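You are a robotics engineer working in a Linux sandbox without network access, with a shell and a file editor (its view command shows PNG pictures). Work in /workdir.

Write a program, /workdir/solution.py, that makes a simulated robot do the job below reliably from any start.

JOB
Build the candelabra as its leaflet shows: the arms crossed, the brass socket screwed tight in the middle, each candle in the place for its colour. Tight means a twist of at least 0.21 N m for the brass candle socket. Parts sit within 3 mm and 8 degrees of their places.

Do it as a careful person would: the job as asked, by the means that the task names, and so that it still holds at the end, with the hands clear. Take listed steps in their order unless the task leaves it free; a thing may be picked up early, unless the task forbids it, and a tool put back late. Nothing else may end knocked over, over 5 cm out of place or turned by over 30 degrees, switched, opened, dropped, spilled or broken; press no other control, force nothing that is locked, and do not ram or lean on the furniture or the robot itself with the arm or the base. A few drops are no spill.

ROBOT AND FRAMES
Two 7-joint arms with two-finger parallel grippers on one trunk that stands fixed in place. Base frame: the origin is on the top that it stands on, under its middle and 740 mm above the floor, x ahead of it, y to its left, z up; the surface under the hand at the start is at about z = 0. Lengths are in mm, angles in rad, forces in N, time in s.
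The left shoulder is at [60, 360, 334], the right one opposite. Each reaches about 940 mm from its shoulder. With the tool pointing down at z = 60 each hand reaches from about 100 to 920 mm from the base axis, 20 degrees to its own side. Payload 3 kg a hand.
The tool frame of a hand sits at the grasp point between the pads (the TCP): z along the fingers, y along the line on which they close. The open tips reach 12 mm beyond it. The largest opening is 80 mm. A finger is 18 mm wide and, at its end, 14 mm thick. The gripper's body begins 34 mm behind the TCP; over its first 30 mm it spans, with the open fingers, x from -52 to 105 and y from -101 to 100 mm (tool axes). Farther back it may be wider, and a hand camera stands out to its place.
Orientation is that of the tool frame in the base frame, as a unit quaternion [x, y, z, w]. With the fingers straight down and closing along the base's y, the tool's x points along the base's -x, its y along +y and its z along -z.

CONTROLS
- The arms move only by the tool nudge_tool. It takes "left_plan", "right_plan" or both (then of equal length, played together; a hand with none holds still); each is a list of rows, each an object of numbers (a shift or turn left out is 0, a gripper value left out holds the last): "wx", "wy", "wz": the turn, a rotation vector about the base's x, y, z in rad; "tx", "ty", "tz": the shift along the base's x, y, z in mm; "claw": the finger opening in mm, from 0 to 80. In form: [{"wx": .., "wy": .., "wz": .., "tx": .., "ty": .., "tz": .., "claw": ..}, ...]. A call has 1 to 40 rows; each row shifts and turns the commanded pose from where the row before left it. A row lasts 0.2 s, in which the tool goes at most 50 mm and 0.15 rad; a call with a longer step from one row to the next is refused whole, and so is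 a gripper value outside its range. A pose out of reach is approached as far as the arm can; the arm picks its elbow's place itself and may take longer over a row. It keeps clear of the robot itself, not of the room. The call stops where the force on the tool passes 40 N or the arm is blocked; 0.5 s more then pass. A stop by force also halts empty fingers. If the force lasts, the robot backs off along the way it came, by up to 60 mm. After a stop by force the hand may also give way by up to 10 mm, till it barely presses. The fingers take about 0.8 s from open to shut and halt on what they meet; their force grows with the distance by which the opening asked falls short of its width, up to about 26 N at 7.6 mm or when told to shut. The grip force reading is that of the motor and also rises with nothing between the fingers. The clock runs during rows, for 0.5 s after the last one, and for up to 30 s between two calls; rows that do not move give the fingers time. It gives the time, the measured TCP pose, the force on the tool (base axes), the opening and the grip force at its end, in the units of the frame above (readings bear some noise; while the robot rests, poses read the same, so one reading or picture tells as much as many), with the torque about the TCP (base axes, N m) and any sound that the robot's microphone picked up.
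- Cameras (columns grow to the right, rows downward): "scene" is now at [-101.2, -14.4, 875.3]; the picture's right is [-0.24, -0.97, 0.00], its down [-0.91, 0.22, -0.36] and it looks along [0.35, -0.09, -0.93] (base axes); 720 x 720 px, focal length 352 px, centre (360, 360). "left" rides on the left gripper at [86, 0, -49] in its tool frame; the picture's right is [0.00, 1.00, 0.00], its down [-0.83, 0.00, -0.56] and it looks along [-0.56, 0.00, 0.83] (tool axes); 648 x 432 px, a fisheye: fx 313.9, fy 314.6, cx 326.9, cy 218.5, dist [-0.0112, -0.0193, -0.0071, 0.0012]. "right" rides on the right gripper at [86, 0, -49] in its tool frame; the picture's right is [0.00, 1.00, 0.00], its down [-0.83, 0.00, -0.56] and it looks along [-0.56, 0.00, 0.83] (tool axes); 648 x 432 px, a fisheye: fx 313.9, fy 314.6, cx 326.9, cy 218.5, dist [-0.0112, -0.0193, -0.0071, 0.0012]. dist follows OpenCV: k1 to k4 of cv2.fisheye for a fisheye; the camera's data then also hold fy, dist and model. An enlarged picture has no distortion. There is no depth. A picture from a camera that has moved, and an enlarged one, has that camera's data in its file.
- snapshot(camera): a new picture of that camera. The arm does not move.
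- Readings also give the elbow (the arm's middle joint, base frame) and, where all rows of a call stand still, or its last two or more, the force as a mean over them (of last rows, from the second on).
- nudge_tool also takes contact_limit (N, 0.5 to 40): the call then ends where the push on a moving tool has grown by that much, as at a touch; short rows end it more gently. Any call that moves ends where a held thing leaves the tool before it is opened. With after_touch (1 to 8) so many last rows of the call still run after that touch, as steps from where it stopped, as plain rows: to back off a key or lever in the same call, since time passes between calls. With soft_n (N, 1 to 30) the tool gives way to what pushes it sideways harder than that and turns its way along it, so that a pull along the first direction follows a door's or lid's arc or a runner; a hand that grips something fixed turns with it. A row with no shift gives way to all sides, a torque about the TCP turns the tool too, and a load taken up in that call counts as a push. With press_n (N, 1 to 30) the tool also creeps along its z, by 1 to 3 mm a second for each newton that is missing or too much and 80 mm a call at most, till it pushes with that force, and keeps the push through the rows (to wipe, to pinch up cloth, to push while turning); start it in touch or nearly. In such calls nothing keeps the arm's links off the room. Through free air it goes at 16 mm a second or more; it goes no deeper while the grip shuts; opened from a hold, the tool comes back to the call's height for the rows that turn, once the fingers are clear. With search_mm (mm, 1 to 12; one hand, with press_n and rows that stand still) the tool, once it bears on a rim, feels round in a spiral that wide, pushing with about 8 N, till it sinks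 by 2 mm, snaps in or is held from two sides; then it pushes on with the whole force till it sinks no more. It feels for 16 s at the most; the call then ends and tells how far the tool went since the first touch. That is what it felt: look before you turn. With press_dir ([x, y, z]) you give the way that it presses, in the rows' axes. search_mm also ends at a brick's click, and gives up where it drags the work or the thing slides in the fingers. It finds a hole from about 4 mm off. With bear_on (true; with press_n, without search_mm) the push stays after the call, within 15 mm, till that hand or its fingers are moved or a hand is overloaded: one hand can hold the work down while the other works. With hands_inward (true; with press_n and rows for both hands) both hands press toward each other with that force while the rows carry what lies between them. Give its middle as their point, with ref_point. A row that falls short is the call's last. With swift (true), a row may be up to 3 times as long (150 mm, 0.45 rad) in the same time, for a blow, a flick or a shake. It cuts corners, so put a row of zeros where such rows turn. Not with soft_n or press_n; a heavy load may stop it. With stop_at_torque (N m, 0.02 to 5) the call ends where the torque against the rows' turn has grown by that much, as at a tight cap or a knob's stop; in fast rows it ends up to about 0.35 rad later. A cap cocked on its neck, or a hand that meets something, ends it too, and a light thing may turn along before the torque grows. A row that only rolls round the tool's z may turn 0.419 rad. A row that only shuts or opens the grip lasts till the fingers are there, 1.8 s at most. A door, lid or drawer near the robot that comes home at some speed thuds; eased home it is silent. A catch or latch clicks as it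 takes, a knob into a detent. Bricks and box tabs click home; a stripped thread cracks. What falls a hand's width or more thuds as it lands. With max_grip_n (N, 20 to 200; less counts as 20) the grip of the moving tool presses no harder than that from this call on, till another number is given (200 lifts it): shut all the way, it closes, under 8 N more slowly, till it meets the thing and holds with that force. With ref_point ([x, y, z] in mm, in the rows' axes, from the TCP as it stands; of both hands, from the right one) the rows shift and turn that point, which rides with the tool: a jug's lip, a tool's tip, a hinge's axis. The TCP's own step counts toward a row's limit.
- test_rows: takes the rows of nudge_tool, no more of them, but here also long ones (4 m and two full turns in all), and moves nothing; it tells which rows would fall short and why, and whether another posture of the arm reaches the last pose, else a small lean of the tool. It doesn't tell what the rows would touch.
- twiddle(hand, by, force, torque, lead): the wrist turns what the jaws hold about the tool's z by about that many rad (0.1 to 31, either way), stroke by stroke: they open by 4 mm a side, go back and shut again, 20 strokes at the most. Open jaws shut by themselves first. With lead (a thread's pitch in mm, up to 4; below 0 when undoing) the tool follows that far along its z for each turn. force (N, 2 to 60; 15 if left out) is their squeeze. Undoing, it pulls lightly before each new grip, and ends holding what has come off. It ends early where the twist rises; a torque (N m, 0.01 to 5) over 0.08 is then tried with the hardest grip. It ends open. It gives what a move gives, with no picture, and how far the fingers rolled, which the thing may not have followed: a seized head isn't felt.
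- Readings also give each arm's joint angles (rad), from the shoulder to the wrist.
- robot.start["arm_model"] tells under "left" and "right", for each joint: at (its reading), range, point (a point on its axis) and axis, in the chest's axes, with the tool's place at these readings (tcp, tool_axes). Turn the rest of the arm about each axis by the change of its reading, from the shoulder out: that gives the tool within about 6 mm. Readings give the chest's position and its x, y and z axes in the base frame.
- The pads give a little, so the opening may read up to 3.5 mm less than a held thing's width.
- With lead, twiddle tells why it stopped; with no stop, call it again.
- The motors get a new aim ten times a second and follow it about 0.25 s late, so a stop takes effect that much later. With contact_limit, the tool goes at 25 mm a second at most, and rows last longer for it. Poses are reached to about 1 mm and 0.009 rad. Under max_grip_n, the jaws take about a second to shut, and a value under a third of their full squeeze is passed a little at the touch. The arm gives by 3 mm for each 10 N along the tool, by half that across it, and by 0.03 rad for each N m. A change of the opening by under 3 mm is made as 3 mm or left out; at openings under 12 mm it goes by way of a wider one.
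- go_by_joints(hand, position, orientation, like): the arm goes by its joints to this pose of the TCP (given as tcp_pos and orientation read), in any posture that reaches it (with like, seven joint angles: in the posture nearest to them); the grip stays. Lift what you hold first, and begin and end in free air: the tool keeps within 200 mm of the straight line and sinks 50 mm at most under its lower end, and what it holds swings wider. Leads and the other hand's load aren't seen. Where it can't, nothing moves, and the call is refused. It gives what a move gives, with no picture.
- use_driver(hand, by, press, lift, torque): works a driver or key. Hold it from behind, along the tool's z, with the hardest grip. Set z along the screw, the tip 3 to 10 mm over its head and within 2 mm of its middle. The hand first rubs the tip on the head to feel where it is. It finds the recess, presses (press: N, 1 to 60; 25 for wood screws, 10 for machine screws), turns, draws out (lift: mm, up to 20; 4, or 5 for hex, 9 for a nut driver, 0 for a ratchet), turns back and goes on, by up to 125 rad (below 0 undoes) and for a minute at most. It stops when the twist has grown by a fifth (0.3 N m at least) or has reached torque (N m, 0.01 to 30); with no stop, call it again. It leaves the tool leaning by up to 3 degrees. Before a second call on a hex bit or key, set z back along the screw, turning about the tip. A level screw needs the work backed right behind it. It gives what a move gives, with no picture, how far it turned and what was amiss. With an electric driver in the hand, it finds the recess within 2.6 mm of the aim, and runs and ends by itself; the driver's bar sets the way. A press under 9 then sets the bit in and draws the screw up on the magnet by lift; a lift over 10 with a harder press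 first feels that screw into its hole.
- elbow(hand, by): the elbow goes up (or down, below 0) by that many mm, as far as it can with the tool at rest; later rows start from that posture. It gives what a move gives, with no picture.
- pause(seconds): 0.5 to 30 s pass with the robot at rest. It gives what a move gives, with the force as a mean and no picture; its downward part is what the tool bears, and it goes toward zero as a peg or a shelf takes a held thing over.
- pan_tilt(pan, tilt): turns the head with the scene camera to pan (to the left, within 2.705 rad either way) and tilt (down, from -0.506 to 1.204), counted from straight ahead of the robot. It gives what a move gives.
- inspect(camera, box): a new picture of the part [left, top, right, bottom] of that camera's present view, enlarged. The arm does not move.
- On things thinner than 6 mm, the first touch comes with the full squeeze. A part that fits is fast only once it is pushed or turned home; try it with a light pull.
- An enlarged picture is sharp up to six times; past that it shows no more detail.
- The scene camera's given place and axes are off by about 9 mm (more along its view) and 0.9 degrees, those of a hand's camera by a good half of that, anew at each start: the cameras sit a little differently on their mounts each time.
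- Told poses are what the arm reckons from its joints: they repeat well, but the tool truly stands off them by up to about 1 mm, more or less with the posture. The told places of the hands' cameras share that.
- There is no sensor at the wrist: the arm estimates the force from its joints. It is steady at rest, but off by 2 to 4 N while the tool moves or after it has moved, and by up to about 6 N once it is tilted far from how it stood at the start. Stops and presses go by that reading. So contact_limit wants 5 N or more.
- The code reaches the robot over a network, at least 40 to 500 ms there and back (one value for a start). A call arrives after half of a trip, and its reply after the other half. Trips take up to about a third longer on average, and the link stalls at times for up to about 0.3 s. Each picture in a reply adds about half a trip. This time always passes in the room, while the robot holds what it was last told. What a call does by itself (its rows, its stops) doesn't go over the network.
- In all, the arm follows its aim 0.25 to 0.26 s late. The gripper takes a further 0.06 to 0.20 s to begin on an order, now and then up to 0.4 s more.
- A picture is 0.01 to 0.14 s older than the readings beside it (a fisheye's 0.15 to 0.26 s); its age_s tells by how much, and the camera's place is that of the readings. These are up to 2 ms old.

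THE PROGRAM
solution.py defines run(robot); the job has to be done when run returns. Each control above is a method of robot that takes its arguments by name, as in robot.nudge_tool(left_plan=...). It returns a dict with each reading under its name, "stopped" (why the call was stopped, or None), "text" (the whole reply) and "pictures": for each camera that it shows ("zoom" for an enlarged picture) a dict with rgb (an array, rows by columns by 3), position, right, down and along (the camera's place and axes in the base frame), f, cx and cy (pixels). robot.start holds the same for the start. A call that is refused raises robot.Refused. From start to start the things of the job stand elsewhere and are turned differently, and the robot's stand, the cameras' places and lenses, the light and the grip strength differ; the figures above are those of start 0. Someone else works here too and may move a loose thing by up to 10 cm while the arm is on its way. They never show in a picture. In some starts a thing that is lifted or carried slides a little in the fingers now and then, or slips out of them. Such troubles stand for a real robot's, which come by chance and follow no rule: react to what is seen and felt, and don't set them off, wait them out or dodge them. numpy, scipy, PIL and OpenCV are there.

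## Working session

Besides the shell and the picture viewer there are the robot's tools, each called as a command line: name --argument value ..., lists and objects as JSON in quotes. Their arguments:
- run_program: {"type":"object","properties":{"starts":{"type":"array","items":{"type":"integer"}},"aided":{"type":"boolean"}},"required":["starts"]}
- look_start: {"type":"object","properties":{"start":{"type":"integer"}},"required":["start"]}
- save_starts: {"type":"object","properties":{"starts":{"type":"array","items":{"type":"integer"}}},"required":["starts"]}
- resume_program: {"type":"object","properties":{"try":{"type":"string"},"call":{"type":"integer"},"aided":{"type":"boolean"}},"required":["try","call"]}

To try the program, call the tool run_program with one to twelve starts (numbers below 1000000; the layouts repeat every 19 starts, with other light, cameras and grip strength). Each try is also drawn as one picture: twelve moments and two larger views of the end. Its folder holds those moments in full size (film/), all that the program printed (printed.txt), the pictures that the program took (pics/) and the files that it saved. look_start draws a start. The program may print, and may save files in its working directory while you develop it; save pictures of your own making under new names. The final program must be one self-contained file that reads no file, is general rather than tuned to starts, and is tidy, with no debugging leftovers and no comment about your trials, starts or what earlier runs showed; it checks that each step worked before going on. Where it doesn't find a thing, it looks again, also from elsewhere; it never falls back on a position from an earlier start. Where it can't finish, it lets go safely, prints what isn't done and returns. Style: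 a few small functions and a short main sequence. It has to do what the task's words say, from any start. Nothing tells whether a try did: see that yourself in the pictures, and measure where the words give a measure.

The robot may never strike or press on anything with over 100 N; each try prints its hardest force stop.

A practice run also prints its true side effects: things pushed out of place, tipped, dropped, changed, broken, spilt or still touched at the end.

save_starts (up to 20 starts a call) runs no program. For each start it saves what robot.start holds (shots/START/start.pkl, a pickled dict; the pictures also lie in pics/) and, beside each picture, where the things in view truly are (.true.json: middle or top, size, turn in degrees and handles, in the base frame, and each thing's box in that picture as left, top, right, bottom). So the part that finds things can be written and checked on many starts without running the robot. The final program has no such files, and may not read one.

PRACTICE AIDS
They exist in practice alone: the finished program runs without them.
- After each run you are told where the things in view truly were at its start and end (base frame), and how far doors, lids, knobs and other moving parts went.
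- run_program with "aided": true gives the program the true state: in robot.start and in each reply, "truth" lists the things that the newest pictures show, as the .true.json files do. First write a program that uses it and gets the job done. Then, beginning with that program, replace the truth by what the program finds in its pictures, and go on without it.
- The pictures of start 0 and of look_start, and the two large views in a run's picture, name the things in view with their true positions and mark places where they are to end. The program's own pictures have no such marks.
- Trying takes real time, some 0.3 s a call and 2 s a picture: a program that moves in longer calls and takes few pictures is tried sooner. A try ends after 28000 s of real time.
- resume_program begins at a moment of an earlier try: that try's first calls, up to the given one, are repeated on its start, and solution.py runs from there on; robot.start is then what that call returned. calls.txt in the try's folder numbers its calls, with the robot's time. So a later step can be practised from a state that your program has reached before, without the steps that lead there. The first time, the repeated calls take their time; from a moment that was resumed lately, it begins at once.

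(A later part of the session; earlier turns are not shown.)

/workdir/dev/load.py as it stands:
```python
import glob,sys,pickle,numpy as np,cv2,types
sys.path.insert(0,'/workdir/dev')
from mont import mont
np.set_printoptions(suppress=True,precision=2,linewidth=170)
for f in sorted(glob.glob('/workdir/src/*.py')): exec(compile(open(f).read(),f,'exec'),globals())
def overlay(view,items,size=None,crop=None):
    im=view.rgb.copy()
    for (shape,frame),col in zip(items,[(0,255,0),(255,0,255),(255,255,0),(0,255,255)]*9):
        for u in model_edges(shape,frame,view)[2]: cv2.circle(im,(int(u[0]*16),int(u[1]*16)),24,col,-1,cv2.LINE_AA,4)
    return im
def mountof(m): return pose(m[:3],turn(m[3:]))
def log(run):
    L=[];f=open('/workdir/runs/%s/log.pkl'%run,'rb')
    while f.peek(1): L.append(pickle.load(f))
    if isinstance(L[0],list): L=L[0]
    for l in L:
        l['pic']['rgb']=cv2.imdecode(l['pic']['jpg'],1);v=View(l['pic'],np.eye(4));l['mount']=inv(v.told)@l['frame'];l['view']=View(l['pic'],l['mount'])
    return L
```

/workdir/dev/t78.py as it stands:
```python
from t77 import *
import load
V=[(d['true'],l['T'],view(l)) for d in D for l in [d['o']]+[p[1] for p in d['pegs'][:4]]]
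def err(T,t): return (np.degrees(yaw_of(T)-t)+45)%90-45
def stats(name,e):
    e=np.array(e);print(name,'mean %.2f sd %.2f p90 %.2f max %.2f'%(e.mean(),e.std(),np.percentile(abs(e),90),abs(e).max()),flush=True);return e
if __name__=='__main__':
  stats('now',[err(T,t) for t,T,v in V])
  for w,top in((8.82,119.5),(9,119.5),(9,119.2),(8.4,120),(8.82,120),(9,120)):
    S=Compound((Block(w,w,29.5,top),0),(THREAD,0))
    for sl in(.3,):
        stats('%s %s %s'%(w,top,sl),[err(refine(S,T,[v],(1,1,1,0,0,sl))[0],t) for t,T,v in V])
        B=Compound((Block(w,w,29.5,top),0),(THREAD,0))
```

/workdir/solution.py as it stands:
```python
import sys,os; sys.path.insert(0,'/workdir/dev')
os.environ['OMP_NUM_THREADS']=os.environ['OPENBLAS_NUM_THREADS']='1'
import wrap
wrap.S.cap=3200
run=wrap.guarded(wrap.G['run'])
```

```bash
cd /workdir; cat src/i_survey* src/j_calibrate* src/k_main*; cat dev/build.sh; cat dev/t84.py
```

```text
# ---------------------------------------------------------------- finding the things

def tints(view):
    rgb = cv2.GaussianBlur(view.rgb.astype(np.float32), (0, 0), 0.8) + 3
    return rgb / rgb.sum(2, keepdims=True)


def table_tint(view):
    pixels = view.project(grid((130, 400, 0), 10) + (270, 0, 0))
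    x, y = pixels[view.shows(pixels)].astype(int).T
    return np.median(tints(view)[y, x], 0)


def stands_out(tint, table):
    return norm(tint - table, axis=-1) > 0.075


def tints_within(view, points):
    outline = hull(view.project(points)).astype(np.int32)
    return tints(view)[cv2.fillConvexPoly(np.zeros(view.rgb.shape[:2], np.uint8), outline, 1) > 0]


def hull(pixels):
    return cv2.convexHull(pixels.astype(np.float32))[:, 0]


def outline(view, kind, frame):
    return hull(view.project(carry(frame, kind.shape.edges(carry(inv(frame), view.eye))[0])))


def box_centre(points):
    return (points.min(0) + points.max(0)) / 2


def paint(mask, view, balls, value):
    for ball in balls[balls[:, 3] < FAR]:
        radius = (ball[3] + 3) * view.pixels_per_mm(ball[:3])
        cv2.circle(mask, tuple(map(int, view.project(ball[:3]))), int(radius + 1), value, -1)


def table_top(view, bare):
    """Marks the table in a picture: the hull of the largest patch of bare table."""
    _, labels, stats, _ = cv2.connectedComponentsWithStats(cv2.erode(bare, np.ones((5, 5))))
    points = view.on_level(np.argwhere(labels == 1 + stats[1:, 4].argmax())[::3, ::-1], 0)
    corners = np.insert(hull(points[norm(points - view.eye, axis=1) < 900, :2]), 2, 0, 1)
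    border = np.linspace(corners, np.roll(corners, -1, 0), 20, axis=1).reshape(-1, 3)
    return cv2.fillPoly(np.zeros_like(bare), [view.project(border).astype(np.int32)], 1)


def foreground(view, on_table):
    mask = stands_out(tints(view), table_tint(view)).astype(np.uint8)
    return mask & table_top(view, 1 - mask) if on_table else mask


def blobs(cell, view, stray):
    """Outlines of what stands on the table, well in view, outside the known parts.

    A stray part may also touch the table's edge or something of the room."""
    mask = foreground(view, stray)
    paint(mask, view, cell.things()[0 if stray else len(cell.room):], 0)
    paint(mask, view, view.cover, 1)
    count, labels = cv2.connectedComponents(cv2.morphologyEx(mask, cv2.MORPH_CLOSE, np.ones((3, 3))))
    for number in range(1, count):
        pixels = np.argwhere(labels == number)[:, ::-1]
        points = view.on_level(hull(pixels), 15)
        steep = unit(view.eye - box_centre(points))[2] > 0.76
        if len(pixels) > 50 and view.shows(pixels).all() and steep and cdist(points, points).max() < 380:
            yield hull(pixels)


def lumps(cell):
    """Clouds of points that fill unknown things over the table, as the pictures of the survey outline them."""
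    layers = np.stack(np.mgrid[6:150:5, -40:720:4, -750:700:4], -1)[..., [1, 2, 0]]
    masks, solid = [foreground(view, True) for view in cell.views], np.zeros(layers.shape[:3], bool)
    for view, mask in zip(cell.views, masks):
        paint(mask, view, np.vstack([cell.things(), view.cover]), 2)
    for n, layer in enumerate(layers):
        marks = np.array([cv2.remap(mask, view.project(layer).astype(np.float32), None, cv2.INTER_NEAREST, borderValue=2)
                          for view, mask in zip(cell.views, masks)])
        solid[n] = (marks == 1).sum(0) > 2 + 2 * (marks == 0).sum(0)
        solid[n, solid[n]] = (cdist(layer[solid[n], :2], cell.room[:, :2]) - cell.room[:, 3] > 10 + layer[0, 0, 2]).all(1)
    labels = ndimage.label(ndimage.binary_dilation(solid, iterations=2))[0][solid]
    return [layers[solid][labels == number] for number, size in Counter(labels).most_common() if size > 15]


def stand_in(points):
    """A part of no known kind that fills the points."""
    centre, way = points.mean(0), np.linalg.eigh(np.cov(points.T))[1][:, 2]
    frame = upright((*centre[:2], points[:, 2].min() - 8), bearing(way))
    local, along = carry(inv(frame), points), (points - centre) @ way
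    (length, width), height = np.ptp(local[:, :2], axis=0) + 6, centre[2] - frame[2, 3]
    ends = tuple(carry(inv(frame), centre + far * way) for far in (along.min() + 8, along.max() - 8) if length > 60)
    balls = np.insert(local[::len(local) // 40 + 1], 3, 5, 1)
    width = np.clip(width if ends else max(length, width), 34, 60)
    return Part(Kind('stray part', None, balls, 2 * height, width, height, None, bool(ends), ends), frame)


def stances(kind):
    """For each way in which a kind of part can rest on the table: its poses about the origin."""
    size = np.ptp(kind.balls[:, :3], axis=0).max() + kind.width
    for rest in rests(kind):
        if abs(rest[2, 2]) < 0.9:
            yaws = np.arange(0, 2 * np.pi, (5 if kind.keyed else 9) / size)
        else:
            yaws = np.arange(0, np.pi, 5 / size) if kind.keyed and kind is not FOOT else [0]
        yield [upright((0, 0, 0), yaw) @ rest for yaw in yaws]


def guesses(view, blob, kind, hidden):
    """The poses of a kind of part in which its outline is much like the blob. A share of it may be hidden."""
    rated, level, area = [], min(kind.height / 2, 30), cv2.contourArea(blob)
    middle = view.on_level(box_centre(blob), level)
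    for frames in stances(kind):
        for frame in frames:
            frame = shifted(frame, middle * (1, 1, 0))
            shape = outline(view, kind, frame)
            if not 0.3 * (1 - hidden) < area / cv2.contourArea(shape) < 3.5:
                break
            common = cv2.intersectConvexConvex(blob, shape + box_centre(blob) - box_centre(shape))[0]
            rated.append((common / (area + cv2.contourArea(shape) - common),
                          shifted(frame, middle - view.on_level(box_centre(shape), level))))
    best = max([likeness for likeness, _ in rated] + [0.5])
    return [frame for likeness, frame in rated if likeness > (best - 0.15) * (1 - hidden)]


def fit_foot(shape, frame, view, reach=35, step=1.5):
    """Finds the foot near a frame, with a camera that may sit well off its told place."""
    return fit(shape, [frame], view, grid((reach, reach, 0), step), (9, 9, 9, 0.015, 0.015, 0), blur_mm=step / 1.5, coarse=(2.5, 1.8, 1.3))


def identify(cell, hand, overview, blob, kinds, hidden):
    """Enlarges a blob and tells which part it is, if any."""
    points = overview.on_level(blob, 15)
    size = cdist(points, points).max()
    view, reach = hand.look(box_centre(points), size / 2 + 20), 10 + 0.06 * size
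    tint = tints_within(view, points)
    tint = tint[stands_out(tint, table_tint(overview))]
    best, part = 0.33, None
    for kind in kinds if len(tint) else ():
        unlike = norm(np.median(tint, 0) - kind.tint)
        step = 0.6 if kind is PAN else reach / 11
        offsets = grid((reach + hidden * kind.height / 2) * np.array([1, 1, 0]), step)
        for _, frames in groupby(guesses(overview, blob, kind, hidden) if unlike < 0.13 else [], lambda frame: frame[2, 2] < -0.9):
            frame, seen = fit_foot(BASE, next(frames), view) if kind is FOOT else fit(
                kind.shape, list(frames), view, offsets, (3, 3, 4, 0, 0, 0.1), blur_mm=0.73 * step)
            level = min(rests(kind), key=lambda rest: abs(rest - frame)[2, 2])[2, 3]
            found = Part(kind, pose(view.on_level(view.project(frame[:3, 3]), level), frame[:3, :3]))
            if seen - 2 * unlike > best and clearance(found.balls(), cell.things()) > -18:
                best, part = seen - 2 * unlike, found
    return part


def candles_in(hand, rack):
    """Finds the candles in the rack's holes and tells them by the tints at their tops."""
    view = hand.look(carry(rack.frame, (0, 0, 50)), 135)
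    for x in np.arange(-2, 3) * 46:
        frame, seen = measure(TAPER, rack.frame @ pose((x, 0, 5)), view, (2, 2, 0), (1, 1, 0.5, 0, 0, 0))
        top = tints_within(view, carry(frame, np.vstack([ring(7, z)[0] for z in (65, 80)])))
        for kind in CANDLES:
            if seen > 0.24 and (norm(top - kind.tint, axis=1) < 0.06).sum() > 0.55 * len(top):
                yield Part(kind, frame)


def scan(cell, hand, kinds, stray):
    """Adds the missing parts of these kinds that the hand's camera shows. A stray one is known by a piece of it."""
    def note(part):
        if part and part.kind in cell.missing() and all(norm(part.middle() - known.middle()) > 15 for known in cell.parts):
            cell.parts.append(part)

    view = hand.overview()
    view.cover = placed(hand.tool, np.vstack([hand.load(), PALM[:13]]))
    cell.views.append(view)
    for blob in list(blobs(cell, view, stray)):
        note(identify(cell, hand, view, blob, cell.missing() if stray else kinds, 0.7 * stray))
    for rack in cell.loose(RACK):
        if set(CANDLES) & set(cell.missing()) and unit(view.eye - rack.middle())[2] > 0.76:
            for candle in candles_in(hand, rack):
                note(candle)


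def vantages(cell, hands, targets):
    """Takes the hands in turn to poses from which they look down on the targets."""
    for off, hand in product(np.roll((0, -1.1, 1.1), max(cell.setbacks - 1, 0)), hands):
        for target in targets(hand):
            camera = pose(axes=pointing(hand.heading_to(target) + off, -0.35)) @ hand.camera
            if visit(cell, hand, pose(target - 460 * camera[:3, 2], camera[:3, :3]) @ inv(hand.camera)):
                yield hand


def whole_table(hand):
    return np.array([(400, 200, 0), (330, 500, 0), (180, 130, 0)]) * (1, SIDES[hand.side], 1)


def survey(cell, kinds):
    """Looks over the table till no part of these kinds is missing. A last one may have rolled up against something."""
    stands, cell.views = islice(vantages(cell, cell.ready_first(), whole_table), 16), []
    while set(kinds) & set(cell.missing()):
        hand = next(stands, None)
        if hand is None:
            raise Setback('could not find: ' + ', '.join(kind.name for kind in cell.missing() if kind in kinds))
        scan(cell, hand, kinds, len(cell.views) >= 6 and len(cell.missing()) == 1)


def find_leaflet(cell):
    """Finds the leaflet, which leans toward the wall, and makes both obstacles."""
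    frames = [upright(at + (480, 0, 0), yaw) for at in grid((120, 480, 0), 60) for yaw in (-0.05, 0, 0.05)]
    for hand in vantages(cell, cell.hands, whole_table):
        view = hand.overview()
        shown = [frame for frame in frames if view.shows(view.project(carry(frame, LEAFLET.lines[0][:60]))).all()]
        frame, seen = fit(LEAFLET, shown or frames, view, grid((32, 32, 0), 4), (10, 10, 1, 0, 0.02, 0.05), blur_mm=3)
        if seen > 0.7:
            face = [(14, y, -8) + share * SLANT for y in np.linspace(-198, 198, 16) for share in np.linspace(0.05, 0.97, 12)]
            wall = (frame[0, 3] + 190 + FAR, 0, 0, FAR)
            cell.room = np.vstack([TRUNK, wall, placed(frame, np.insert(face, 3, 20, 1))])
            return
    raise Setback('could not find the leaflet')


def track_foot(cell):
    """Finds the foot anew near where it stood."""
    foot = cell.foot
    for hand in vantages(cell, cell.ready_first(), lambda hand: [foot.frame[:3, 3]]):
        frame, seen = fit_foot(SKIRT, foot.frame, hand.look(foot.frame[:3, 3], 190), 115, 2.2)
        if seen > 0.22:
            cell.site_ready = cell.site_ready and norm((frame - foot.frame)[:2, 3]) < 6
            return cell.put_foot(frame)
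    raise Setback('could not find the foot')


def orient_stem(cell):
    """Measures how the square stem is turned."""
    foot = cell.foot
    for hand in islice(lookouts(cell, foot.middle()), 6):
        view = hand.look(carry(foot.frame, (0, 0, 125)), 18)
        frame, seen = measure(STEM, foot.frame, view, (2.8, 2.8, 0), (1, 1, 0.5, 0, 0, 0.1), np.arange(-0.8, 0.8, 0.1))
        if seen > 0.3:
            return cell.put_foot(frame)
    raise Setback('could not tell how the foot is turned')


def orient_arm(cell, hand, arm):
    """Measures how a seated arm is turned; the foot is taken to turn with the long one. Tells whether it was seen."""
    view = hand.look(arm.middle(), 125)
    view.cover = np.vstack([part.balls() for part in cell.built() if part is not arm])
    frame, seen = measure(arm.kind.shape, arm.frame, view, (2.8, 2.8, 0), (1, 1, 0.5, 0, 0, 0.1), np.arange(-1.56, 1.57, 0.02), 1.4)
    if seen > 0.25 and arm.kind is LONG_ARM:
        cell.put_foot(rolled(cell.foot.frame, difference(arm.frame, frame)[5]))
    elif seen > 0.25:
        arm.frame = upright(arm.frame[:3, 3], yaw_of(frame))
    return seen > 0.25


def orient(cell):
    """Measures how the candelabra is turned."""
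    arms = [arm for arm in map(cell.seated, STEPS) if arm and arm.kind.keyed]
    if not arms:
        return orient_stem(cell)
    if not any(all(orient_arm(cell, hand, arm) for arm in arms) for hand in islice(lookouts(cell, cell.foot.middle()), 6)):
        raise Setback('could not tell how the arms are turned')
# ---------------------------------------------------------------- calibrating the cameras

def best_mount(hand, foot, sights):
    """The camera's mount and the foot's place that agree best with the sightings of the foot."""
    marks = np.array([(0, 0, 8), (0, 0, 130)])

    def misfit(x):
        errors = [x[:3] / 6, x[3:6] / 0.01, (x[6:] - foot[:2, 3]) / 20]
        for told, sighted in sights:
            seen = carry(sighted, marks)
            miss = carry(inv(told @ pose(x[:3], turn(x[3:6]))), marks + (*x[6:], 0)) - seen
            errors.append((miss - 0.8 * unit(seen) * (miss * unit(seen)).sum(1, keepdims=True)).ravel() / 0.25)
        return np.concatenate(errors)

    x = least_squares(misfit, np.r_[difference(np.eye(4), hand.mount), foot[:2, 3]], loss='soft_l1', x_scale='jac').x
    return pose(x[:3], turn(x[3:6])), upright((*x[6:], 0), yaw_of(foot))


def calibrate(cell, hand):
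    """Looks at the foot from several sides to learn how the camera sits on the hand."""
    foot, sights = cell.foot, []
    stands = [(0, 290, 0), (1.3, 180, 0), (1.2, 225, 70), (-1.2, 225, -50), (-1.3, 180, 0), (0, 180, 0),
              (0.7, 300, 0), (-0.7, 300, 0), (0.6, 190, 0), (-0.6, 190, 0), (2, 200, 0), (-2, 200, 0)]
    for tilt, (off, height, ahead) in product((0, -0.35, 0.35), stands):
        axes = pointing(hand.heading_to(foot.middle()) + off, tilt)
        if len(sights) < 6 and visit(cell, hand, pose(foot.frame[:3, 3] - axes @ (ahead, 0, height), axes)):
            view = hand.look(foot.middle(), 100)
            found, seen = fit_foot(Compound((BASE, 0), (THREAD, 0)), foot.frame, view)
            if seen < 0.3 or sights[1:] and norm((found - foot.frame)[:2, 3]) > 7:
                raise Setback('the foot is not where it was')
            sights.append((view.told, inv(view.frame) @ found))
            hand.mount, foot.frame = best_mount(hand, foot.frame, sights)
    if len(sights) < 4:
        raise Setback('too few sights of the foot')
# ---------------------------------------------------------------- the job

def rise(cell):
    """Takes both hands up and back from where they start."""
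    for hand in cell.hands:
        x, y, z = hand.aim[:3, 3]
        hand.glide(pose((min(x, 440), y, max(z, 400)), hand.aim[:3, :3]), 40)


def put_down(cell):
    if cell.held() and not set_aside(cell, cell.held()):
        raise Setback('no place to put down the ' + cell.held().kind.name)


def recover(cell):
    """Lifts the hands clear, looks where the foot is and forgets what may have moved."""
    cell.setbacks, cell.failed, cell.tried = cell.setbacks + 1, cell.failed + cell.tried, []
    for hand in cell.hands:
        hand.lift()
    if cell.foot and cell.held() is cell.foot:
        put_down(cell)
    if cell.foot:
        track_foot(cell)
    if cell.setbacks > 1 or not cell.site_ready:
        put_down(cell)
    if cell.site_ready:
        orient(cell)
    doubtful = cell.parts if cell.setbacks % 4 == 0 or cell.handled and cell.handled.kind in CANDLES else [cell.handled]
    if not cell.held():
        cell.parts = [part for part in cell.parts if part in cell.built() or part.kind in KINDS and part not in doubtful]


def persist(cell, step, *arguments):
    """Does a step, and after a setback takes stock and tries again."""
    cell.setbacks, cell.failed, cell.tried = 0, [], []
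    for attempt in range(12):
        try:
            if attempt:
                recover(cell)
            return step(cell, *arguments)
        except cell.troubles as setback:
            print('Setback:', setback)
    raise Setback('gave up after twelve tries')


def prepare(cell):
    rise(cell)
    persist(cell, find_leaflet)
    persist(cell, survey, [FOOT])
    for hand in reversed(cell.hands):
        persist(cell, calibrate, hand)
    persist(cell, find_leaflet)


def choose_site(cell):
    """Chooses the way of the long arm; a foot that stands too cramped is first moved."""
    for limit in (4, 6, np.inf):
        choices = [rolled(cell.foot.frame, yaw) for yaw in (0, np.pi / 2)]
        costs = [rehearse(cell, foot) for foot in choices]
        if min(costs) < limit:
            return cell.put_foot(choices[np.argmin(costs)])
        set_aside(cell, cell.foot, lambda foot: rehearse(cell, foot) < 3)
        survey(cell, KINDS)
        orient(cell)
    raise Setback('no room for the candelabra')


def clear_for(cell, part, hands):
    """Moves a part toward where one of the hands can take it straight from above. Tells whether anything was moved."""
    moved = set_aside(cell, part, lambda frame: not hemmed_in(cell, Part(part.kind, frame), hands))
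    survey(cell, KINDS)
    return moved


def make_room(cell):
    """Settles where the candelabra is to grow, and moves the parts that it would hem in."""
    if not cell.site_ready:
        if not cell.seated(STEPS[1]):
            choose_site(cell)
        for part in cell.parts:
            part.vetted = False
        cell.site_ready = True
    for _ in range(60):
        doubtful = [part for kind in KINDS[2:] for part in cell.loose(kind) if not part.vetted]
        if not doubtful or cell.held():
            return
        doubtful[0].vetted = True
        if hemmed_in(cell, doubtful[0], cell.hands):
            clear_for(cell, doubtful[0], cell.hands)


def dislodge(cell):
    """Takes something unknown that leans on a known part to a free spot, where it may come to rest in a known way."""
    for stray in map(stand_in, lumps(cell)):
        if not cell.held() and any(clearance(stray.balls(), part.balls()) < 20 for part in cell.parts):
            cell.parts.append(stray)
            return set_aside(cell, stray)


def take_stock(cell, seat):
    """Finds all the parts. One that is not found may have dropped into its seat, or lean on something."""
    if not cell.site_ready:
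        orient(cell)
    try:
        survey(cell, KINDS)
    except Setback:
        part = Part(seat.kind, cell.place(seat))
        if cell.missing() != [seat.kind] or not sits(cell, part, seat, seat.thread):
            dislodge(cell)
            raise
        cell.parts.append(part)


def fill(cell, seat):
    """Puts a part in its seat; one that lies or stands awkwardly is first stood on a free spot."""
    take_stock(cell, seat)
    if cell.seated(seat):
        return
    make_room(cell)
    for _ in range(6):
        move = plan_seating(cell, seat)
        if move:
            take(cell, move)
            return put_on(cell, move, seat)
        hands = [hand for hand in cell.hands if seat_cost(cell, hand, seat) < np.inf]
        spares = np.roll([cell.held()] if cell.held() else cell.loose(seat.kind), cell.setbacks)
        if not hands or not any(clear_for(cell, part, hands) for part in spares):
            break
    raise Setback('no way to bring the %s to its place' % seat.kind.name)


def withdraw(cell):
    """Puts down what is still held and takes the hands away."""
    for hand in cell.ready_first():
        hand.lift()
        put_down(cell)
        park(cell, hand)


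def run(robot):
    cell = Cell(robot)
    try:
        prepare(cell)
        for seat in STEPS:
            persist(cell, fill, seat)
            if seat.thread:
                persist(cell, screw, seat)
                persist(cell, orient)
    except cell.troubles as setback:
        print('Not done (%s):' % setback, ', '.join(seat.kind.name for seat in STEPS if not cell.seated(seat)))
    try:
        withdraw(cell)
    except cell.troubles as setback:
        print('The hands are not parked:', setback)
#!/bin/sh
cat /workdir/src/*.py | python -c "
import sys,re
s=sys.stdin.read()
s=re.sub(r'\n+(# -{20,})',r'\n\n\n\1',s)
open('/workdir/solution.py','w').write(s.rstrip()+'\n')"
python -m py_compile /workdir/solution.py && wc /workdir/solution.py
from t78 import *
W=[x for i,x in enumerate(V) if i%5 in(0,2,4)]
def squared(frame,view,half=3.6,lo=3,hi=6,step=.05,lag=1,p=2,blur=0):
    strip=np.stack(np.mgrid[lo:hi:step,-half:half+.01:.1,119.3:120],-1)[:,:,0]
    rgb=view.rgb.astype(np.float32)
    if blur: rgb=cv2.GaussianBlur(rgb,(0,0),blur)
    def sharp(f):
        prof=np.array([cv2.remap(rgb,view.project(carry(rolled(f,y),strip)).astype(np.float32),None,cv2.INTER_LINEAR).mean(1) for y in np.arange(4)*np.pi/2])
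        return (abs(prof[:,lag:]-prof[:,:-lag])**p).sum()
    return max((rolled(frame,y) for y in np.arange(-.2,.2,.005)),key=sharp)
if __name__=='__main__':
  for k in({},dict(lag=2),dict(lag=3),dict(p=1.5),dict(p=3),dict(half=3),dict(half=4.2),dict(lo=3.5,hi=5.5),dict(lo=3.8,hi=5.8),dict(lo=2.5,hi=6.5),dict(step=.1),dict(blur=1)):
    stats(str(k),[err(squared(T,v,**k),t) for t,T,v in W])
  stats('displaced',[err(squared(shifted(rolled(T,np.random.uniform(-.06,.06)),np.random.uniform(-.5,.5,3)),v),t) for t,T,v in W])
```

```bash
cd /workdir/dev; cat t75.py | head -50; ls ../runs/028_start165; cat ed.py
```

```text
import re,numpy as np
TRUE={'027_start152':-71.3,'027_start153':93,'027_start154':-75,'027_start155':40.7,'027_start156':179,'027_start158':73,'027_start159':119,'027_start160':158,
'028_start161':162,'028_start162':165,'028_start163':-3,'028_start164':120,'028_start165':-60,'028_start166':168.7,'028_start167':-84,'028_start168':124,'028_start169':-60,'028_start170':91,'028_start176':175,'028_start195':175}
if __name__=='__main__':
  for run,t in TRUE.items():
    out=[];step=-1
    for l in open('/workdir/runs/%s/log.txt'%run):
        m=re.search(r'FILL (\d+)',l)
        if m: step=int(m[1])
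        if 'SCREW' in l: out.append('|S')
        m=re.search(r'(orient_stem|refine measure_peg FOOT|sighted LONG_ARM|sighted SHORT_ARM|orient_arm LONG|orient_arm SHORT).* yaw (\S+)',l)
        if m and step<7:
            e=(np.degrees(float(m[2]))-t+45)%90-45
            if m[1].startswith('refine') and step>3: continue
            out.append({'orient_stem':'o','refine measure_peg FOOT':'p%d'%step,'sighted LONG_ARM':'L','sighted SHORT_ARM':'S','orient_arm LONG':'l','orient_arm SHORT':'s'}[m[1]]+'%+.1f'%e)
    print(run[-3:],' '.join(out))
calls.txt
ck
film
film.png
log.pkl
log.txt
ov
pics
printed.txt
solution.py
def sub(f,a,b):
    f='/workdir/src/'+f+'.py';s=open(f).read(); assert s.count(a)==1,(f,a,s.count(a)); open(f,'w').write(s.replace(a,b))
def cut(f,a,b,new):
    f='/workdir/src/'+f+'.py';s=open(f).read(); i=s.index(a); j=s.index(b,i) if b else len(s); open(f,'w').write(s[:i]+new+s[j:])
```

```bash
cd /workdir/dev; python t75.py; ls ../runs/028_start165/film
```

```text
152 o-1.7 o-3.7 p0-1.6 p1+1.8 L+1.8 p2+1.3 p3-3.0 S-3.3 |S l+0.6 s-5.0
153 o+0.8 p0-0.5 p1-0.4 L-0.7 p2-1.7 p3+1.8 S+1.7 |S l-1.5 s-0.4
154 o-3.3 p0-2.2 p1-2.6 L-2.7 p2+1.0 p3-2.9 S-3.0 l-2.8 s-3.0 |S l-4.2 s-5.5
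155 o-5.1 o+0.2 p0-1.6 p1-2.0 L-2.3 p2-2.1 p3-0.3 S-0.2 |S l-3.5 s-2.4
156 o+2.3 o+0.6 p0-1.3 p1+3.2 L+3.1 p2+3.4 p3+0.3 S+0.5 l+3.0 s+0.6 |S l+1.5 s-1.7
158 o-2.2 p0-2.6 o-2.0 p1+1.2 L+1.1 p2+2.1 p3-2.0 S-2.0 |S l+0.5 s-3.3
159 o+4.7 o-2.6 p0-0.2 p1+1.4 L+1.2 p2-3.6 l+1.4 l+1.3 p3+0.2 S+0.1 |S l+0.1 s-1.7
160 o-8.2 o+0.7 p0+1.5 p1+0.5 L+0.6 p2-0.5 p3+2.9 S+3.0 |S l-0.1 s+1.8
161 o+0.5 p0-0.3 p1-1.5 L-1.5 p2+1.9 p3-0.3 S-0.1 |S l-2.6 s-1.8
162 o-15.7 o-1.0 p0-0.3 p1-2.6 L-2.6 p2-1.5 p3+0.3 S+0.5 |S l-4.8 s-2.5
163 o+12.4 p0+8.6 p1+12.4 p1+12.4 p1+12.4 p1+11.8 L+11.9 p2+11.5 p3+8.3 S+8.2 |S l+10.4 s+6.2
164 o+19.4 o-0.6 p0-0.4 p1+1.3 L+1.2 p2-1.0 p3+1.3 S+1.2 |S l+0.2 s-0.3
165 o-7.3 o-5.9 p0-0.4 p1-4.5 L-4.7 p2-3.9 p3-5.9 S-5.9 |S l-5.8 s-7.2
166 o+0.5 o-3.5 o+2.5 p0+2.6 p1+1.4 L+1.5 p2-0.2 p3+2.3 S+2.2 |S l+0.3 s+0.1
167 o+1.6 o+3.0 p0+4.0 p1+2.9 L+2.8 p2+4.1 p3+1.9 S+1.8 |S l+1.6 s-0.4
168 o-4.0 p0+0.0 p1-1.0 L-0.9 p2-0.1 p3-1.6 S-1.7 |S l-2.4 s-4.0
169 o-24.3 o-6.0 p0-4.6 p1-4.0 L-4.2 p2-4.2 p3-3.6 S-3.2 |S l-5.2 s-4.7
170 o-1.0 o-0.9 p0-1.1 p1-0.9 L-0.8 p2-3.5 l-0.9 p3-1.1 S-1.0 l-0.9 s-1.1 |S l-1.8 s-2.4
176 o+1.2 p0+0.5 p1+3.1 L+3.3 p2+3.4 p3+0.4 S+0.6 |S l+1.7 s-2.0
195 o-0.6 p0-0.4 p1+0.1 L+0.1 p2+1.9 l+0.3 p3-0.9 S-0.6 |S l-0.6 s-1.9
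00_0s.png
01_35s.png
02_85s.png
03_125s.png
04_187s.png
05_297s.png
06_412s.png
07_632s.png
08_741s.png
09_868s.png
10_1070s.png
11_1198s.png
```

View /workdir/runs/028_start165/film.png

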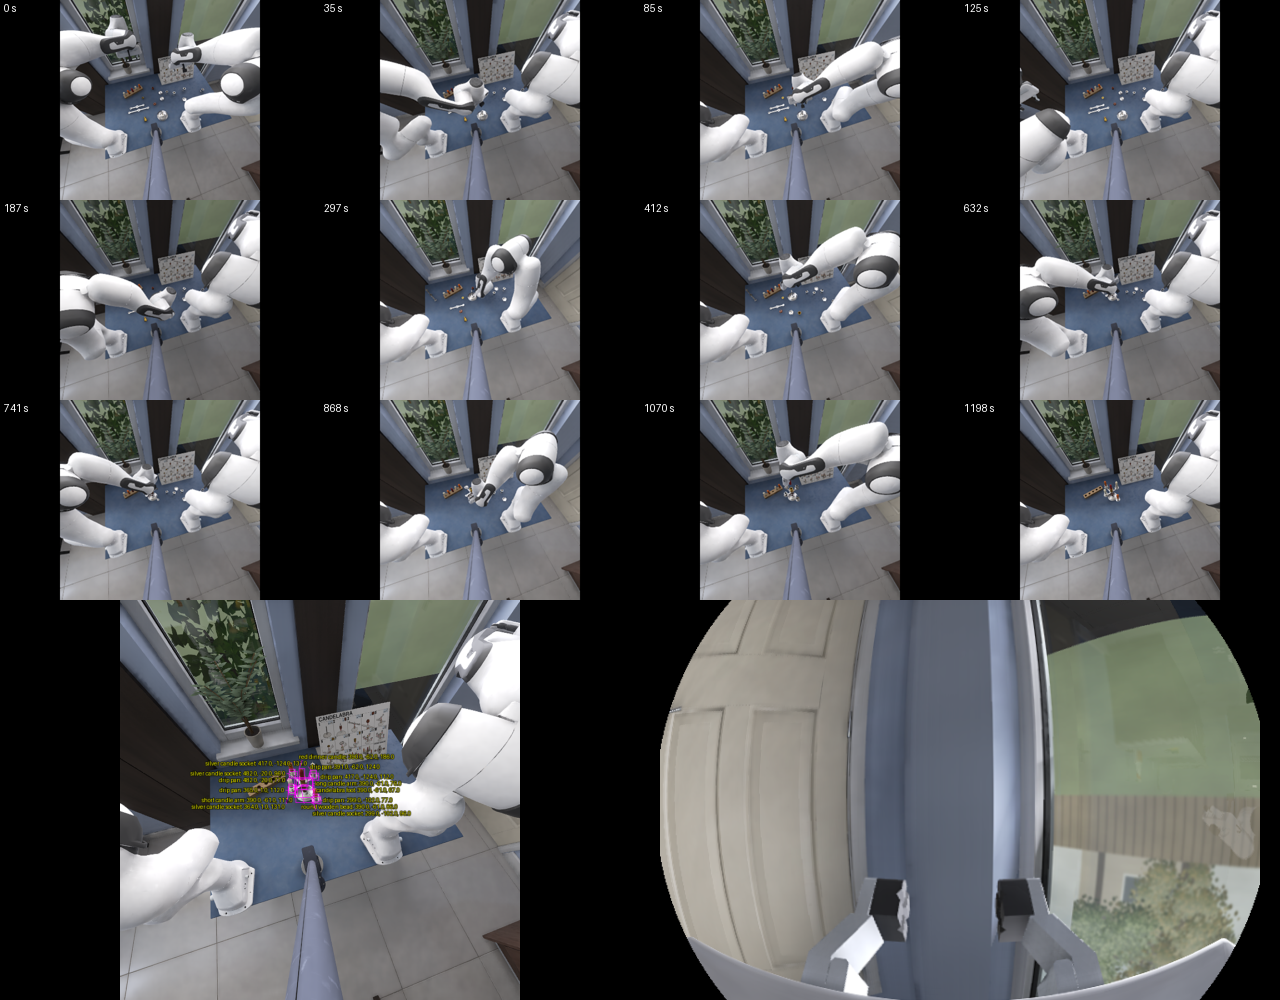

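```bash
cd /workdir/dev; ./ev 028 163 | head -60; grep -n "orient_stem\|FOOT" ../runs/028_start163/log.txt | cut -c1-200 | head -50
```

```text
== 163
606 ! the drip pan slipped out of the fingers
620 aside drip pan [338 -491 0 ]
916 ! the orange candle slipped out of the fingers
942 ! the orange candle is not where it was
962 aside orange candle [603 245 10 ] lean 1.571
966 SLIDE left orange candle at [603 245 ] -> [533 105 10 ]
982 aside orange candle [565 98 10 ] lean 1.571
1020 ! the place for the orange candle is not where it was
1024 aside orange candle [550 100 -0]
53:  82  100.2|    fit orient_stem peg pic 82 [273.53 -44.95  -0.05] yaw 0.164 lean 0.000 moved [-0.34  0.21 -0.05] seen 0.73
173: 228  348.7|    fit measure_peg FOOT pic 228 [272.81 -44.67   0.12] yaw 1.716 lean 0.000 moved [-0.72  0.28  0.12] seen 0.53
176: 231  351.0|    refine measure_peg FOOT [272.78 -44.66   0.31] yaw 1.669 lean 0.001 moved [-0.03  0.01  0.19] seen 0.59
209: 252  379.7|    fit measure_peg FOOT pic 252 [272.75 -44.57   0.06] yaw 1.735 lean 0.000 moved [-0.01 -0.01  0.06] seen 0.44
228: 255  385.0|    refine measure_peg FOOT [272.77 -44.51   0.23] yaw 1.735 lean 0.001 moved [0.01 0.07 0.18] seen 0.21
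250: 262  403.5|    fit measure_peg FOOT pic 262 [272.93 -45.21  -0.35] yaw 1.735 lean 0.000 moved [ 1.11  0.97 -0.35] seen 0.34
269: 265  408.9|    refine measure_peg FOOT [272.81 -45.01  -0.22] yaw 1.735 lean 0.001 moved [-0.12  0.2   0.13] seen 0.13
291: 272  430.9|    fit measure_peg FOOT pic 272 [272.6  -43.96  -0.02] yaw 1.734 lean 0.000 moved [ 0.53  2.06 -0.02] seen 0.40
310: 275  436.4|    refine measure_peg FOOT [272.59 -43.94  -0.02] yaw 1.734 lean 0.000 moved [-0.01  0.02 -0.01] seen 0.16
332: 282  465.7|    fit measure_peg FOOT pic 282 [272.2  -45.48  -0.1 ] yaw 1.735 lean 0.000 moved [ 0.04  0.91 -0.1 ] seen 0.41
351: 285  471.1|    refine measure_peg FOOT [271.74 -45.02  -0.08] yaw 1.724 lean 0.000 moved [-0.46  0.46  0.02] seen 0.19
367: 305  502.7|    fit measure_peg FOOT pic 305 [272.   -44.71  -0.12] yaw 1.725 lean 0.001 moved [ 0.29  0.31 -0.12] seen 0.63
370: 308  505.0|    refine measure_peg FOOT [271.95 -44.7    0.16] yaw 1.720 lean 0.001 moved [-0.05  0.01  0.28] seen 0.61
405: 331  541.4|    fit measure_peg FOOT pic 331 [271.7  -44.75  -0.26] yaw -3.006 lean 0.000 moved [-0.29 -0.21 -0.26] seen 0.59
424: 334  546.7|    refine measure_peg FOOT [271.69 -44.72  -0.17] yaw -3.049 lean 0.001 moved [-0.    0.03  0.09] seen 0.63
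439: 353  578.4|    fit measure_peg FOOT pic 353 [271.94 -44.96  -0.25] yaw 1.746 lean 0.001 moved [ 0.18 -0.16 -0.25] seen 0.48
442: 356  580.7|    refine measure_peg FOOT [271.95 -44.96  -0.21] yaw 1.721 lean 0.001 moved [ 0.02 -0.01  0.05] seen 0.52
459: 377  610.1|    fit measure_peg FOOT pic 377 [271.77 -44.74  -0.19] yaw 1.735 lean 0.001 moved [-0.34  0.27 -0.19] seen 0.56
462: 380  612.4|    refine measure_peg FOOT [271.75 -44.72  -0.22] yaw 1.723 lean 0.002 moved [-0.01  0.01 -0.03] seen 0.65
479: 401  638.3|    fit measure_peg FOOT pic 401 [271.96 -44.77  -0.33] yaw 1.735 lean 0.001 moved [ 0.03  0.11 -0.33] seen 0.43
482: 404  640.6|    refine measure_peg FOOT [271.95 -44.7    0.18] yaw 1.734 lean 0.001 moved [-0.01  0.07  0.51] seen 0.47
```

```bash
cd /workdir/dev; cat t77.py; cat t78.py; ./w 028_start163 355 480 170 | grep -v "measure_hold" | head -90
```

```text
from load import *
D=pickle.load(open('stems.pk','rb'))
def view(l):
    p=dict(l['pic']);p['rgb']=cv2.imdecode(p['jpg'],1);v=View(p,l['mount']);v.cover=l['cover'];return v
if __name__=='__main__':
  ims=[]
  for d in D:
    if d['run'][-3:] in('165','169','167'):
        for l in(d['o'],d['pegs'][0][1],d['pegs'][1][1]):
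            v=view(l);T=upright(l['T'][:3,3],d['true']);im=overlay(v,[(STEM,T)]) if l is not d['o'] else v.rgb;u=v.project(carry(T,(0,0,121))).astype(int);im=cv2.copyMakeBorder(im,250,250,250,250,0)
            ims.append(im[u[1]+250-200:u[1]+250+220,u[0]+250-210:u[0]+250+210])
  cv2.imwrite('a.png',np.vstack([np.hstack(ims[i:i+3]) for i in(0,3,6)])[...,::-1])
from t77 import *
import load
V=[(d['true'],l['T'],view(l)) for d in D for l in [d['o']]+[p[1] for p in d['pegs'][:4]]]
def err(T,t): return (np.degrees(yaw_of(T)-t)+45)%90-45
def stats(name,e):
    e=np.array(e);print(name,'mean %.2f sd %.2f p90 %.2f max %.2f'%(e.mean(),e.std(),np.percentile(abs(e),90),abs(e).max()),flush=True);return e
if __name__=='__main__':
  stats('now',[err(T,t) for t,T,v in V])
  for w,top in((8.82,119.5),(9,119.5),(9,119.2),(8.4,120),(8.82,120),(9,120)):
    S=Compound((Block(w,w,29.5,top),0),(THREAD,0))
    for sl in(.3,):
        stats('%s %s %s'%(w,top,sl),[err(refine(S,T,[v],(1,1,1,0,0,sl))[0],t) for t,T,v in V])
        B=Compound((Block(w,w,29.5,top),0),(THREAD,0))
356 refine measure_peg FOOT [271.95 -44.96 -0.21] yaw 1.721 lean 0.001 moved [0.02 -0.01 0.05] seen 0.52
357 l by=[0.42 -0.25 -20.87 0. -0.01 0.] -> [271.9 -45.0 155.0] F [0.1 0.3 0.5] gap 22.9 20.8 
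358 l cl=14 by=[0. 0. -32.6] -> [272.1 -45.3 122.9] F [0.5 -0.1 0.7] gap 22.9 20.7 
359 l claw=36.0 -> [272.1 -45.3 123.0] F [0.4 -0.1 1.1] gap 35.9 0.0 
360 l by=[0. 0. 56.1] -> [271.7 -44.7 178.8] F [0.4 1.0 0.3] gap 35.9 0.0 
361 fit sighted COLLAR [272.77 -44.66 108.11] yaw 1.735 lean 0.004 moved [0.66 0.34 0.21] seen 0.63
361 FILL 5 drip pan
365 TAKE left drip pan cost 0.5 at [421.01 -146.15] -> [272.11 -45. 119.9]
366 l claw=62.0 -> [271.6 -44.7 178.7] F [0.3 0.9 0.3] gap 61.9 0.0 
367 go_by l [461.01 -146.15 94.0] -> [461.3 -146.2 94.4] F [0.1 0.6 0.6] gap 61.9 0.1 q [0.9 0.61 0. 1.84 -0.01 0.69 -0.4] 
368 go_by l [421.01 -146.15 64.0] -> [421.1 -146.1 63.9] F [1.3 0.0 0.6] gap 61.9 0.1 q [0.94 0.62 0.01 1.93 -0.02 0.59 -0.34] 
370 fit locate PAN [420.86 -145.49 -0.09] moved [-0.15 0.66 -0.09] seen 0.73
371 l by=[-0.15 0.66 -28.09] -> [420.5 -145.5 36.1] F [-0.7 -1.2 1.1] gap 61.9 0.0 
372 l cl=10 by=[0. 0. -22.] -> [421.3 -145.6 13.7] F [0.4 -0.3 0.3] gap 61.9 0.1 
373 l claw=0.0 -> [421.2 -145.6 13.7] F [0.5 -0.4 0.3] gap 45.2 20.7 
374 l by=[0. 0. 45.] -> [420.8 -145.0 58.9] F [-0.5 1.1 -1.0] gap 45.2 21.1 
375 go_by l [272.11 -45.0 223.0] -> [272.1 -44.8 222.7] F [0.6 -0.8 -0.3] gap 45.2 20.3 q [1.01 -0.1 0.08 2.5 0.01 0.74 -1.64] 
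377 fit measure_peg FOOT [271.77 -44.74 -0.19] yaw 1.735 lean 0.001 moved [-0.34 0.27 -0.19] seen 0.56
378 l by=[-0.4 -0.08 -47.21] -> [271.3 -45.1 176.1] F [0.6 0.9 -0.2] gap 45.2 20.4 
380 refine measure_peg FOOT [271.75 -44.72 -0.22] yaw 1.723 lean 0.002 moved [-0.01 0.01 -0.03] seen 0.65
381 l by=[0.22 -0.13 -20.94] -> [272.2 -45.7 154.9] F [-0.4 0.8 0.3] gap 45.2 20.4 
382 l cl=14 by=[0. 0. -20.6] -> [272.0 -45.2 134.1] F [-1.2 -1.0 0.9] gap 45.2 20.8 
383 l claw=58.0 -> [272.0 -45.3 134.1] F [-1.3 -0.9 1.3] gap 58.2 0.0 
384 l by=[0. 0. 44.1] -> [271.8 -45.0 178.0] F [0.1 0.6 -0.8] gap 58.2 0.0 
385 fit sighted PAN [272.01 -44.92 119.55] yaw 1.735 lean 0.001 moved [0.08 -0.04 -0.35] seen 0.67
385 FILL 6 brass socket
389 TAKE left brass socket cost 0.5 at [470. -80.] -> [271.93 -44.88 122.9]
390 l claw=46.0 -> [271.8 -45.0 177.9] F [0.2 0.5 -0.7] gap 46.3 0.1 
391 go_by l [470.0 -80.0 129.0] -> [470.6 -80.4 128.8] F [-0.5 -0.2 1.6] gap 46.3 0.1 q [0.87 0.44 -0.06 2.02 0.04 0.68 -1.55] 
392 go_by l [470.0 -80.0 79.0] -> [469.9 -80.6 79.1] F [-0.4 0.7 0.3] gap 46.3 0.1 q [0.83 0.55 -0.01 2.02 0. 0.58 -1.53] 
394 fit locate BRASS_SOCKET [469.84 -79.88 -0.3] yaw 1.833 moved [-0.16 0.12 -0.3] seen 0.70
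395 l by=[-0.16 0.12 -28.3] -> [469.7 -79.9 51.3] F [-0.2 0.7 0.4] gap 46.3 0.1 
396 l cl=10 by=[0. 0. -22.] -> [469.9 -80.0 28.6] F [-0.5 0.6 0.3] gap 46.3 0.1 
397 l claw=0.0 -> [469.8 -80.0 28.7] F [-0.4 0.5 0.5] gap 29.6 20.9 
398 l by=[0. 0. 45.] -> [469.4 -80.1 73.5] F [1.2 0.2 -1.2] gap 29.6 20.9 
399 go_by l [271.93 -44.88 238.0] -> [271.7 -44.7 238.3] F [1.0 -1.1 -1.0] gap 29.6 21.2 q [1.19 -0.14 -0.1 2.49 -0.02 0.79 -0.83] 
401 fit measure_peg FOOT [271.96 -44.77 -0.33] yaw 1.735 lean 0.001 moved [0.03 0.11 -0.33] seen 0.43
402 l by=[0.04 -0.01 -47.] -> [271.7 -45.0 191.0] F [-0.1 0.8 0.8] gap 29.6 21.1 
404 refine measure_peg FOOT [271.95 -44.7 0.18] yaw 1.734 lean 0.001 moved [-0.01 0.07 0.51] seen 0.47
405 l by=[0. 0.19 -20.46] -> [271.6 -44.7 170.8] F [-0.3 0.3 1.4] gap 29.6 20.9 
406 l cl=14 by=[0. 0. -12.6] -> [271.8 -44.7 157.8] F [0.0 0.2 0.0] gap 29.6 20.8 
407 l claw=42.0 -> [271.8 -44.6 157.9] F [0.0 0.2 0.7] gap 41.6 0.1 
408 l by=[0. 0. 41.1] -> [272.1 -45.0 198.8] F [0.0 0.9 0.5] gap 41.6 0.0 
409 fit sighted BRASS_SOCKET [271.87 -44.69 127.19] yaw 1.735 lean 0.001 moved [-0.25 0.1 -0.71] seen 0.68
409 SCREW 
414 l claw=46.0 -> [272.1 -45.0 198.7] F [0.0 0.9 0.5] gap 45.8 0.2 
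415 go_by l [272.12 -44.79 206.9] -> [272.2 -45.3 207.3] F [0.7 -0.1 0.5] gap 45.8 0.1 q [0.87 -0.07 0.22 2.52 0.03 0.7 1.07] 
417 fit locate BRASS_SOCKET [271.94 -44.81 127.26] yaw 1.735 moved [-0.18 -0.02 -0.64] seen 0.79
418 l by=[-0.18 -0.02 -28.64] -> [271.8 -45.0 178.3] F [1.1 1.5 0.1] gap 45.8 0.0 
419 l cl=10 by=[0. 0. -22.] -> [271.6 -45.1 156.6] F [-0.1 -0.3 0.5] gap 45.8 0.1 
420 l by=[0. 0. -1.36] -> [271.6 -45.2 155.0] F [0.9 -0.7 0.9] gap 45.8 0.1 
421 l claw=0.0 -> [271.6 -45.4 155.0] F [0.7 -1.2 0.7] gap 29.9 21.1 
422 l by=[0. 0. -4.] -> [271.7 -45.4 155.0] F [-1.4 2.9 11.1] gap 29.9 20.8 
423 l stop_at_torque=0.26 by=[0. 0. -0.57 0. 0. -2.88] -> [271.8 -45.4 154.6] F [-1.5 4.2 11.4] gap 29.9 21.1 
424 l claw=42.0 -> [271.7 -45.3 154.5] F [0.7 0.6 1.0] gap 41.9 0.0 
425 l by=[0. 0. 4.57 0. 0. 2.88] -> [272.1 -44.4 154.6] F [0.1 -0.5 0.5] gap 41.9 0.1 
426 l claw=0.0 -> [271.9 -45.2 154.8] F [0.2 0.1 0.1] gap 28.6 20.8 
427 l by=[0. 0. -4.] -> [271.9 -45.3 154.7] F [-2.1 4.0 10.7] gap 28.6 21.3 
428 l stop_at_torque=0.26 by=[0. 0. -0.57 0. 0. -2.88] -> [271.8 -45.5 154.3] F [-1.2 -0.1 7.9] gap 28.6 21.4 
429 l claw=42.0 -> [271.7 -45.5 154.2] F [0.2 0.4 0.5] gap 42.4 0.0 
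430 l by=[0. 0. 4.57 0. 0. 2.88] -> [271.9 -44.4 154.9] F [0.3 -0.1 -0.2] gap 42.4 0.0 
431 l claw=0.0 -> [272.1 -45.4 155.2] F [0.1 -3.2 -0.6] gap 29.9 21.1 
432 l by=[0. 0. -4.] -> [272.1 -45.4 155.2] F [-1.7 2.2 7.4] gap 29.9 21.2 
433 l stop_at_torque=0.26 by=[0. 0. -0.57 0. 0. -2.88] -> [271.7 -45.5 154.4] F [-1.1 0.9 8.2] gap 29.9 20.8 
434 l claw=42.0 -> [271.6 -45.4 154.3] F [0.3 1.6 0.8] gap 41.9 0.1 
435 l by=[0. 0. 4.57 0. 0. 2.88] -> [272.0 -44.7 155.2] F [-0.1 0.2 -0.1] gap 41.9 0.0 
436 l claw=0.0 -> [271.8 -45.3 155.2] F [0.2 -2.4 -0.1] gap 29.1 20.6 
437 l by=[0. 0. -4.] -> [271.8 -45.3 155.2] F [-1.6 2.3 8.0] gap 29.1 21.0 
438 l stop_at_torque=0.26 by=[0. 0. -0.57 0. 0. -2.88] -> [272.2 -45.4 154.3] F [-1.6 2.3 9.3] gap 29.1 20.9 
439 l claw=42.0 -> [272.1 -45.3 154.2] F [0.1 0.1 0.6] gap 42.1 0.1 
440 l by=[0. 0. 4.57 0. 0. 2.88] -> [272.0 -44.5 155.9] F [0.4 1.2 -0.8] gap 42.1 0.0 
441 l claw=0.0 -> [271.6 -45.2 155.9] F [0.8 -2.5 -1.0] gap 29.6 21.2 
442 l by=[0. 0. -4.] -> [271.7 -45.2 155.9] F [-1.6 3.8 9.9] gap 29.6 21.1 
443 l stop_at_torque=0.26 by=[0. 0. -0.57 0. 0. -2.88] -> [272.0 -45.3 155.0] F [-1.9 -0.3 8.8] gap 29.4 21.0 
444 l claw=42.0 -> [272.0 -45.2 154.9] F [-0.1 0.6 1.0] gap 41.6 0.1 
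445 l by=[0. 0. 4.57 0. 0. 2.88] -> [271.9 -44.6 156.2] F [-0.1 0.5 0.5] gap 41.6 0.1 
446 l claw=0.0 -> [271.9 -45.4 156.4] F [0.1 -2.0 -0.4] gap 29.6 20.5 
447 l by=[0. 0. -4.] -> [271.9 -45.5 156.4] F [-2.5 4.2 10.8] gap 29.6 21.2 
448 l stop_at_torque=0.26 by=[0. 0. -0.57 0. 0. -2.88] -> [272.2 -45.3 155.8] F [-1.7 -0.1 11.2] gap 29.6 20.6 
449 l claw=42.0 -> [272.2 -45.2 155.7] F [0.7 -0.2 0.4] gap 41.6 0.1 
450 l by=[0. 0. 4.57 0. 0. 2.88] -> [272.3 -44.3 156.0] F [-0.2 0.5 0.2] gap 41.6 0.1 
451 l claw=0.0 -> [272.0 -45.3 155.9] F [0.0 -2.3 -0.4] gap 29.1 21.2 
452 l by=[0. 0. -4.] -> [272.1 -45.3 155.9] F [-2.5 3.3 10.9] gap 29.1 20.5 
453 l stop_at_torque=0.26 by=[0. 0. -0.57 0. 0. -2.88] -> [271.9 -45.4 155.2] F [-0.5 0.0 8.3] gap 28.9 20.7 
454 l claw=42.0 -> [271.8 -45.4 155.1] F [0.6 0.4 0.3] gap 41.9 0.1 
455 l by=[0. 0. 4.57 0. 0. 2.88] -> [271.6 -44.7 156.0] F [0.2 0.4 0.4] gap 41.9 0.0 
456 l claw=0.0 -> [271.8 -45.3 156.1] F [0.3 -1.9 -0.1] gap 29.9 20.9 
457 l by=[0. 0. -4.] -> [271.8 -45.4 156.1] F [-2.5 1.5 10.7] gap 29.9 21.7 
458 l stop_at_torque=0.26 by=[0. 0. -0.57 0. 0. -2.88] -> [271.8 -45.3 156.0] F [0.2 -0.2 -0.7] gap 29.9 21.2 STOPPED row 5: the torque grew by the amount asked; the comm
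459 l claw=42.0 -> [271.8 -45.2 156.0] F [-0.1 0.3 -0.8] gap 41.9 0.1 
```

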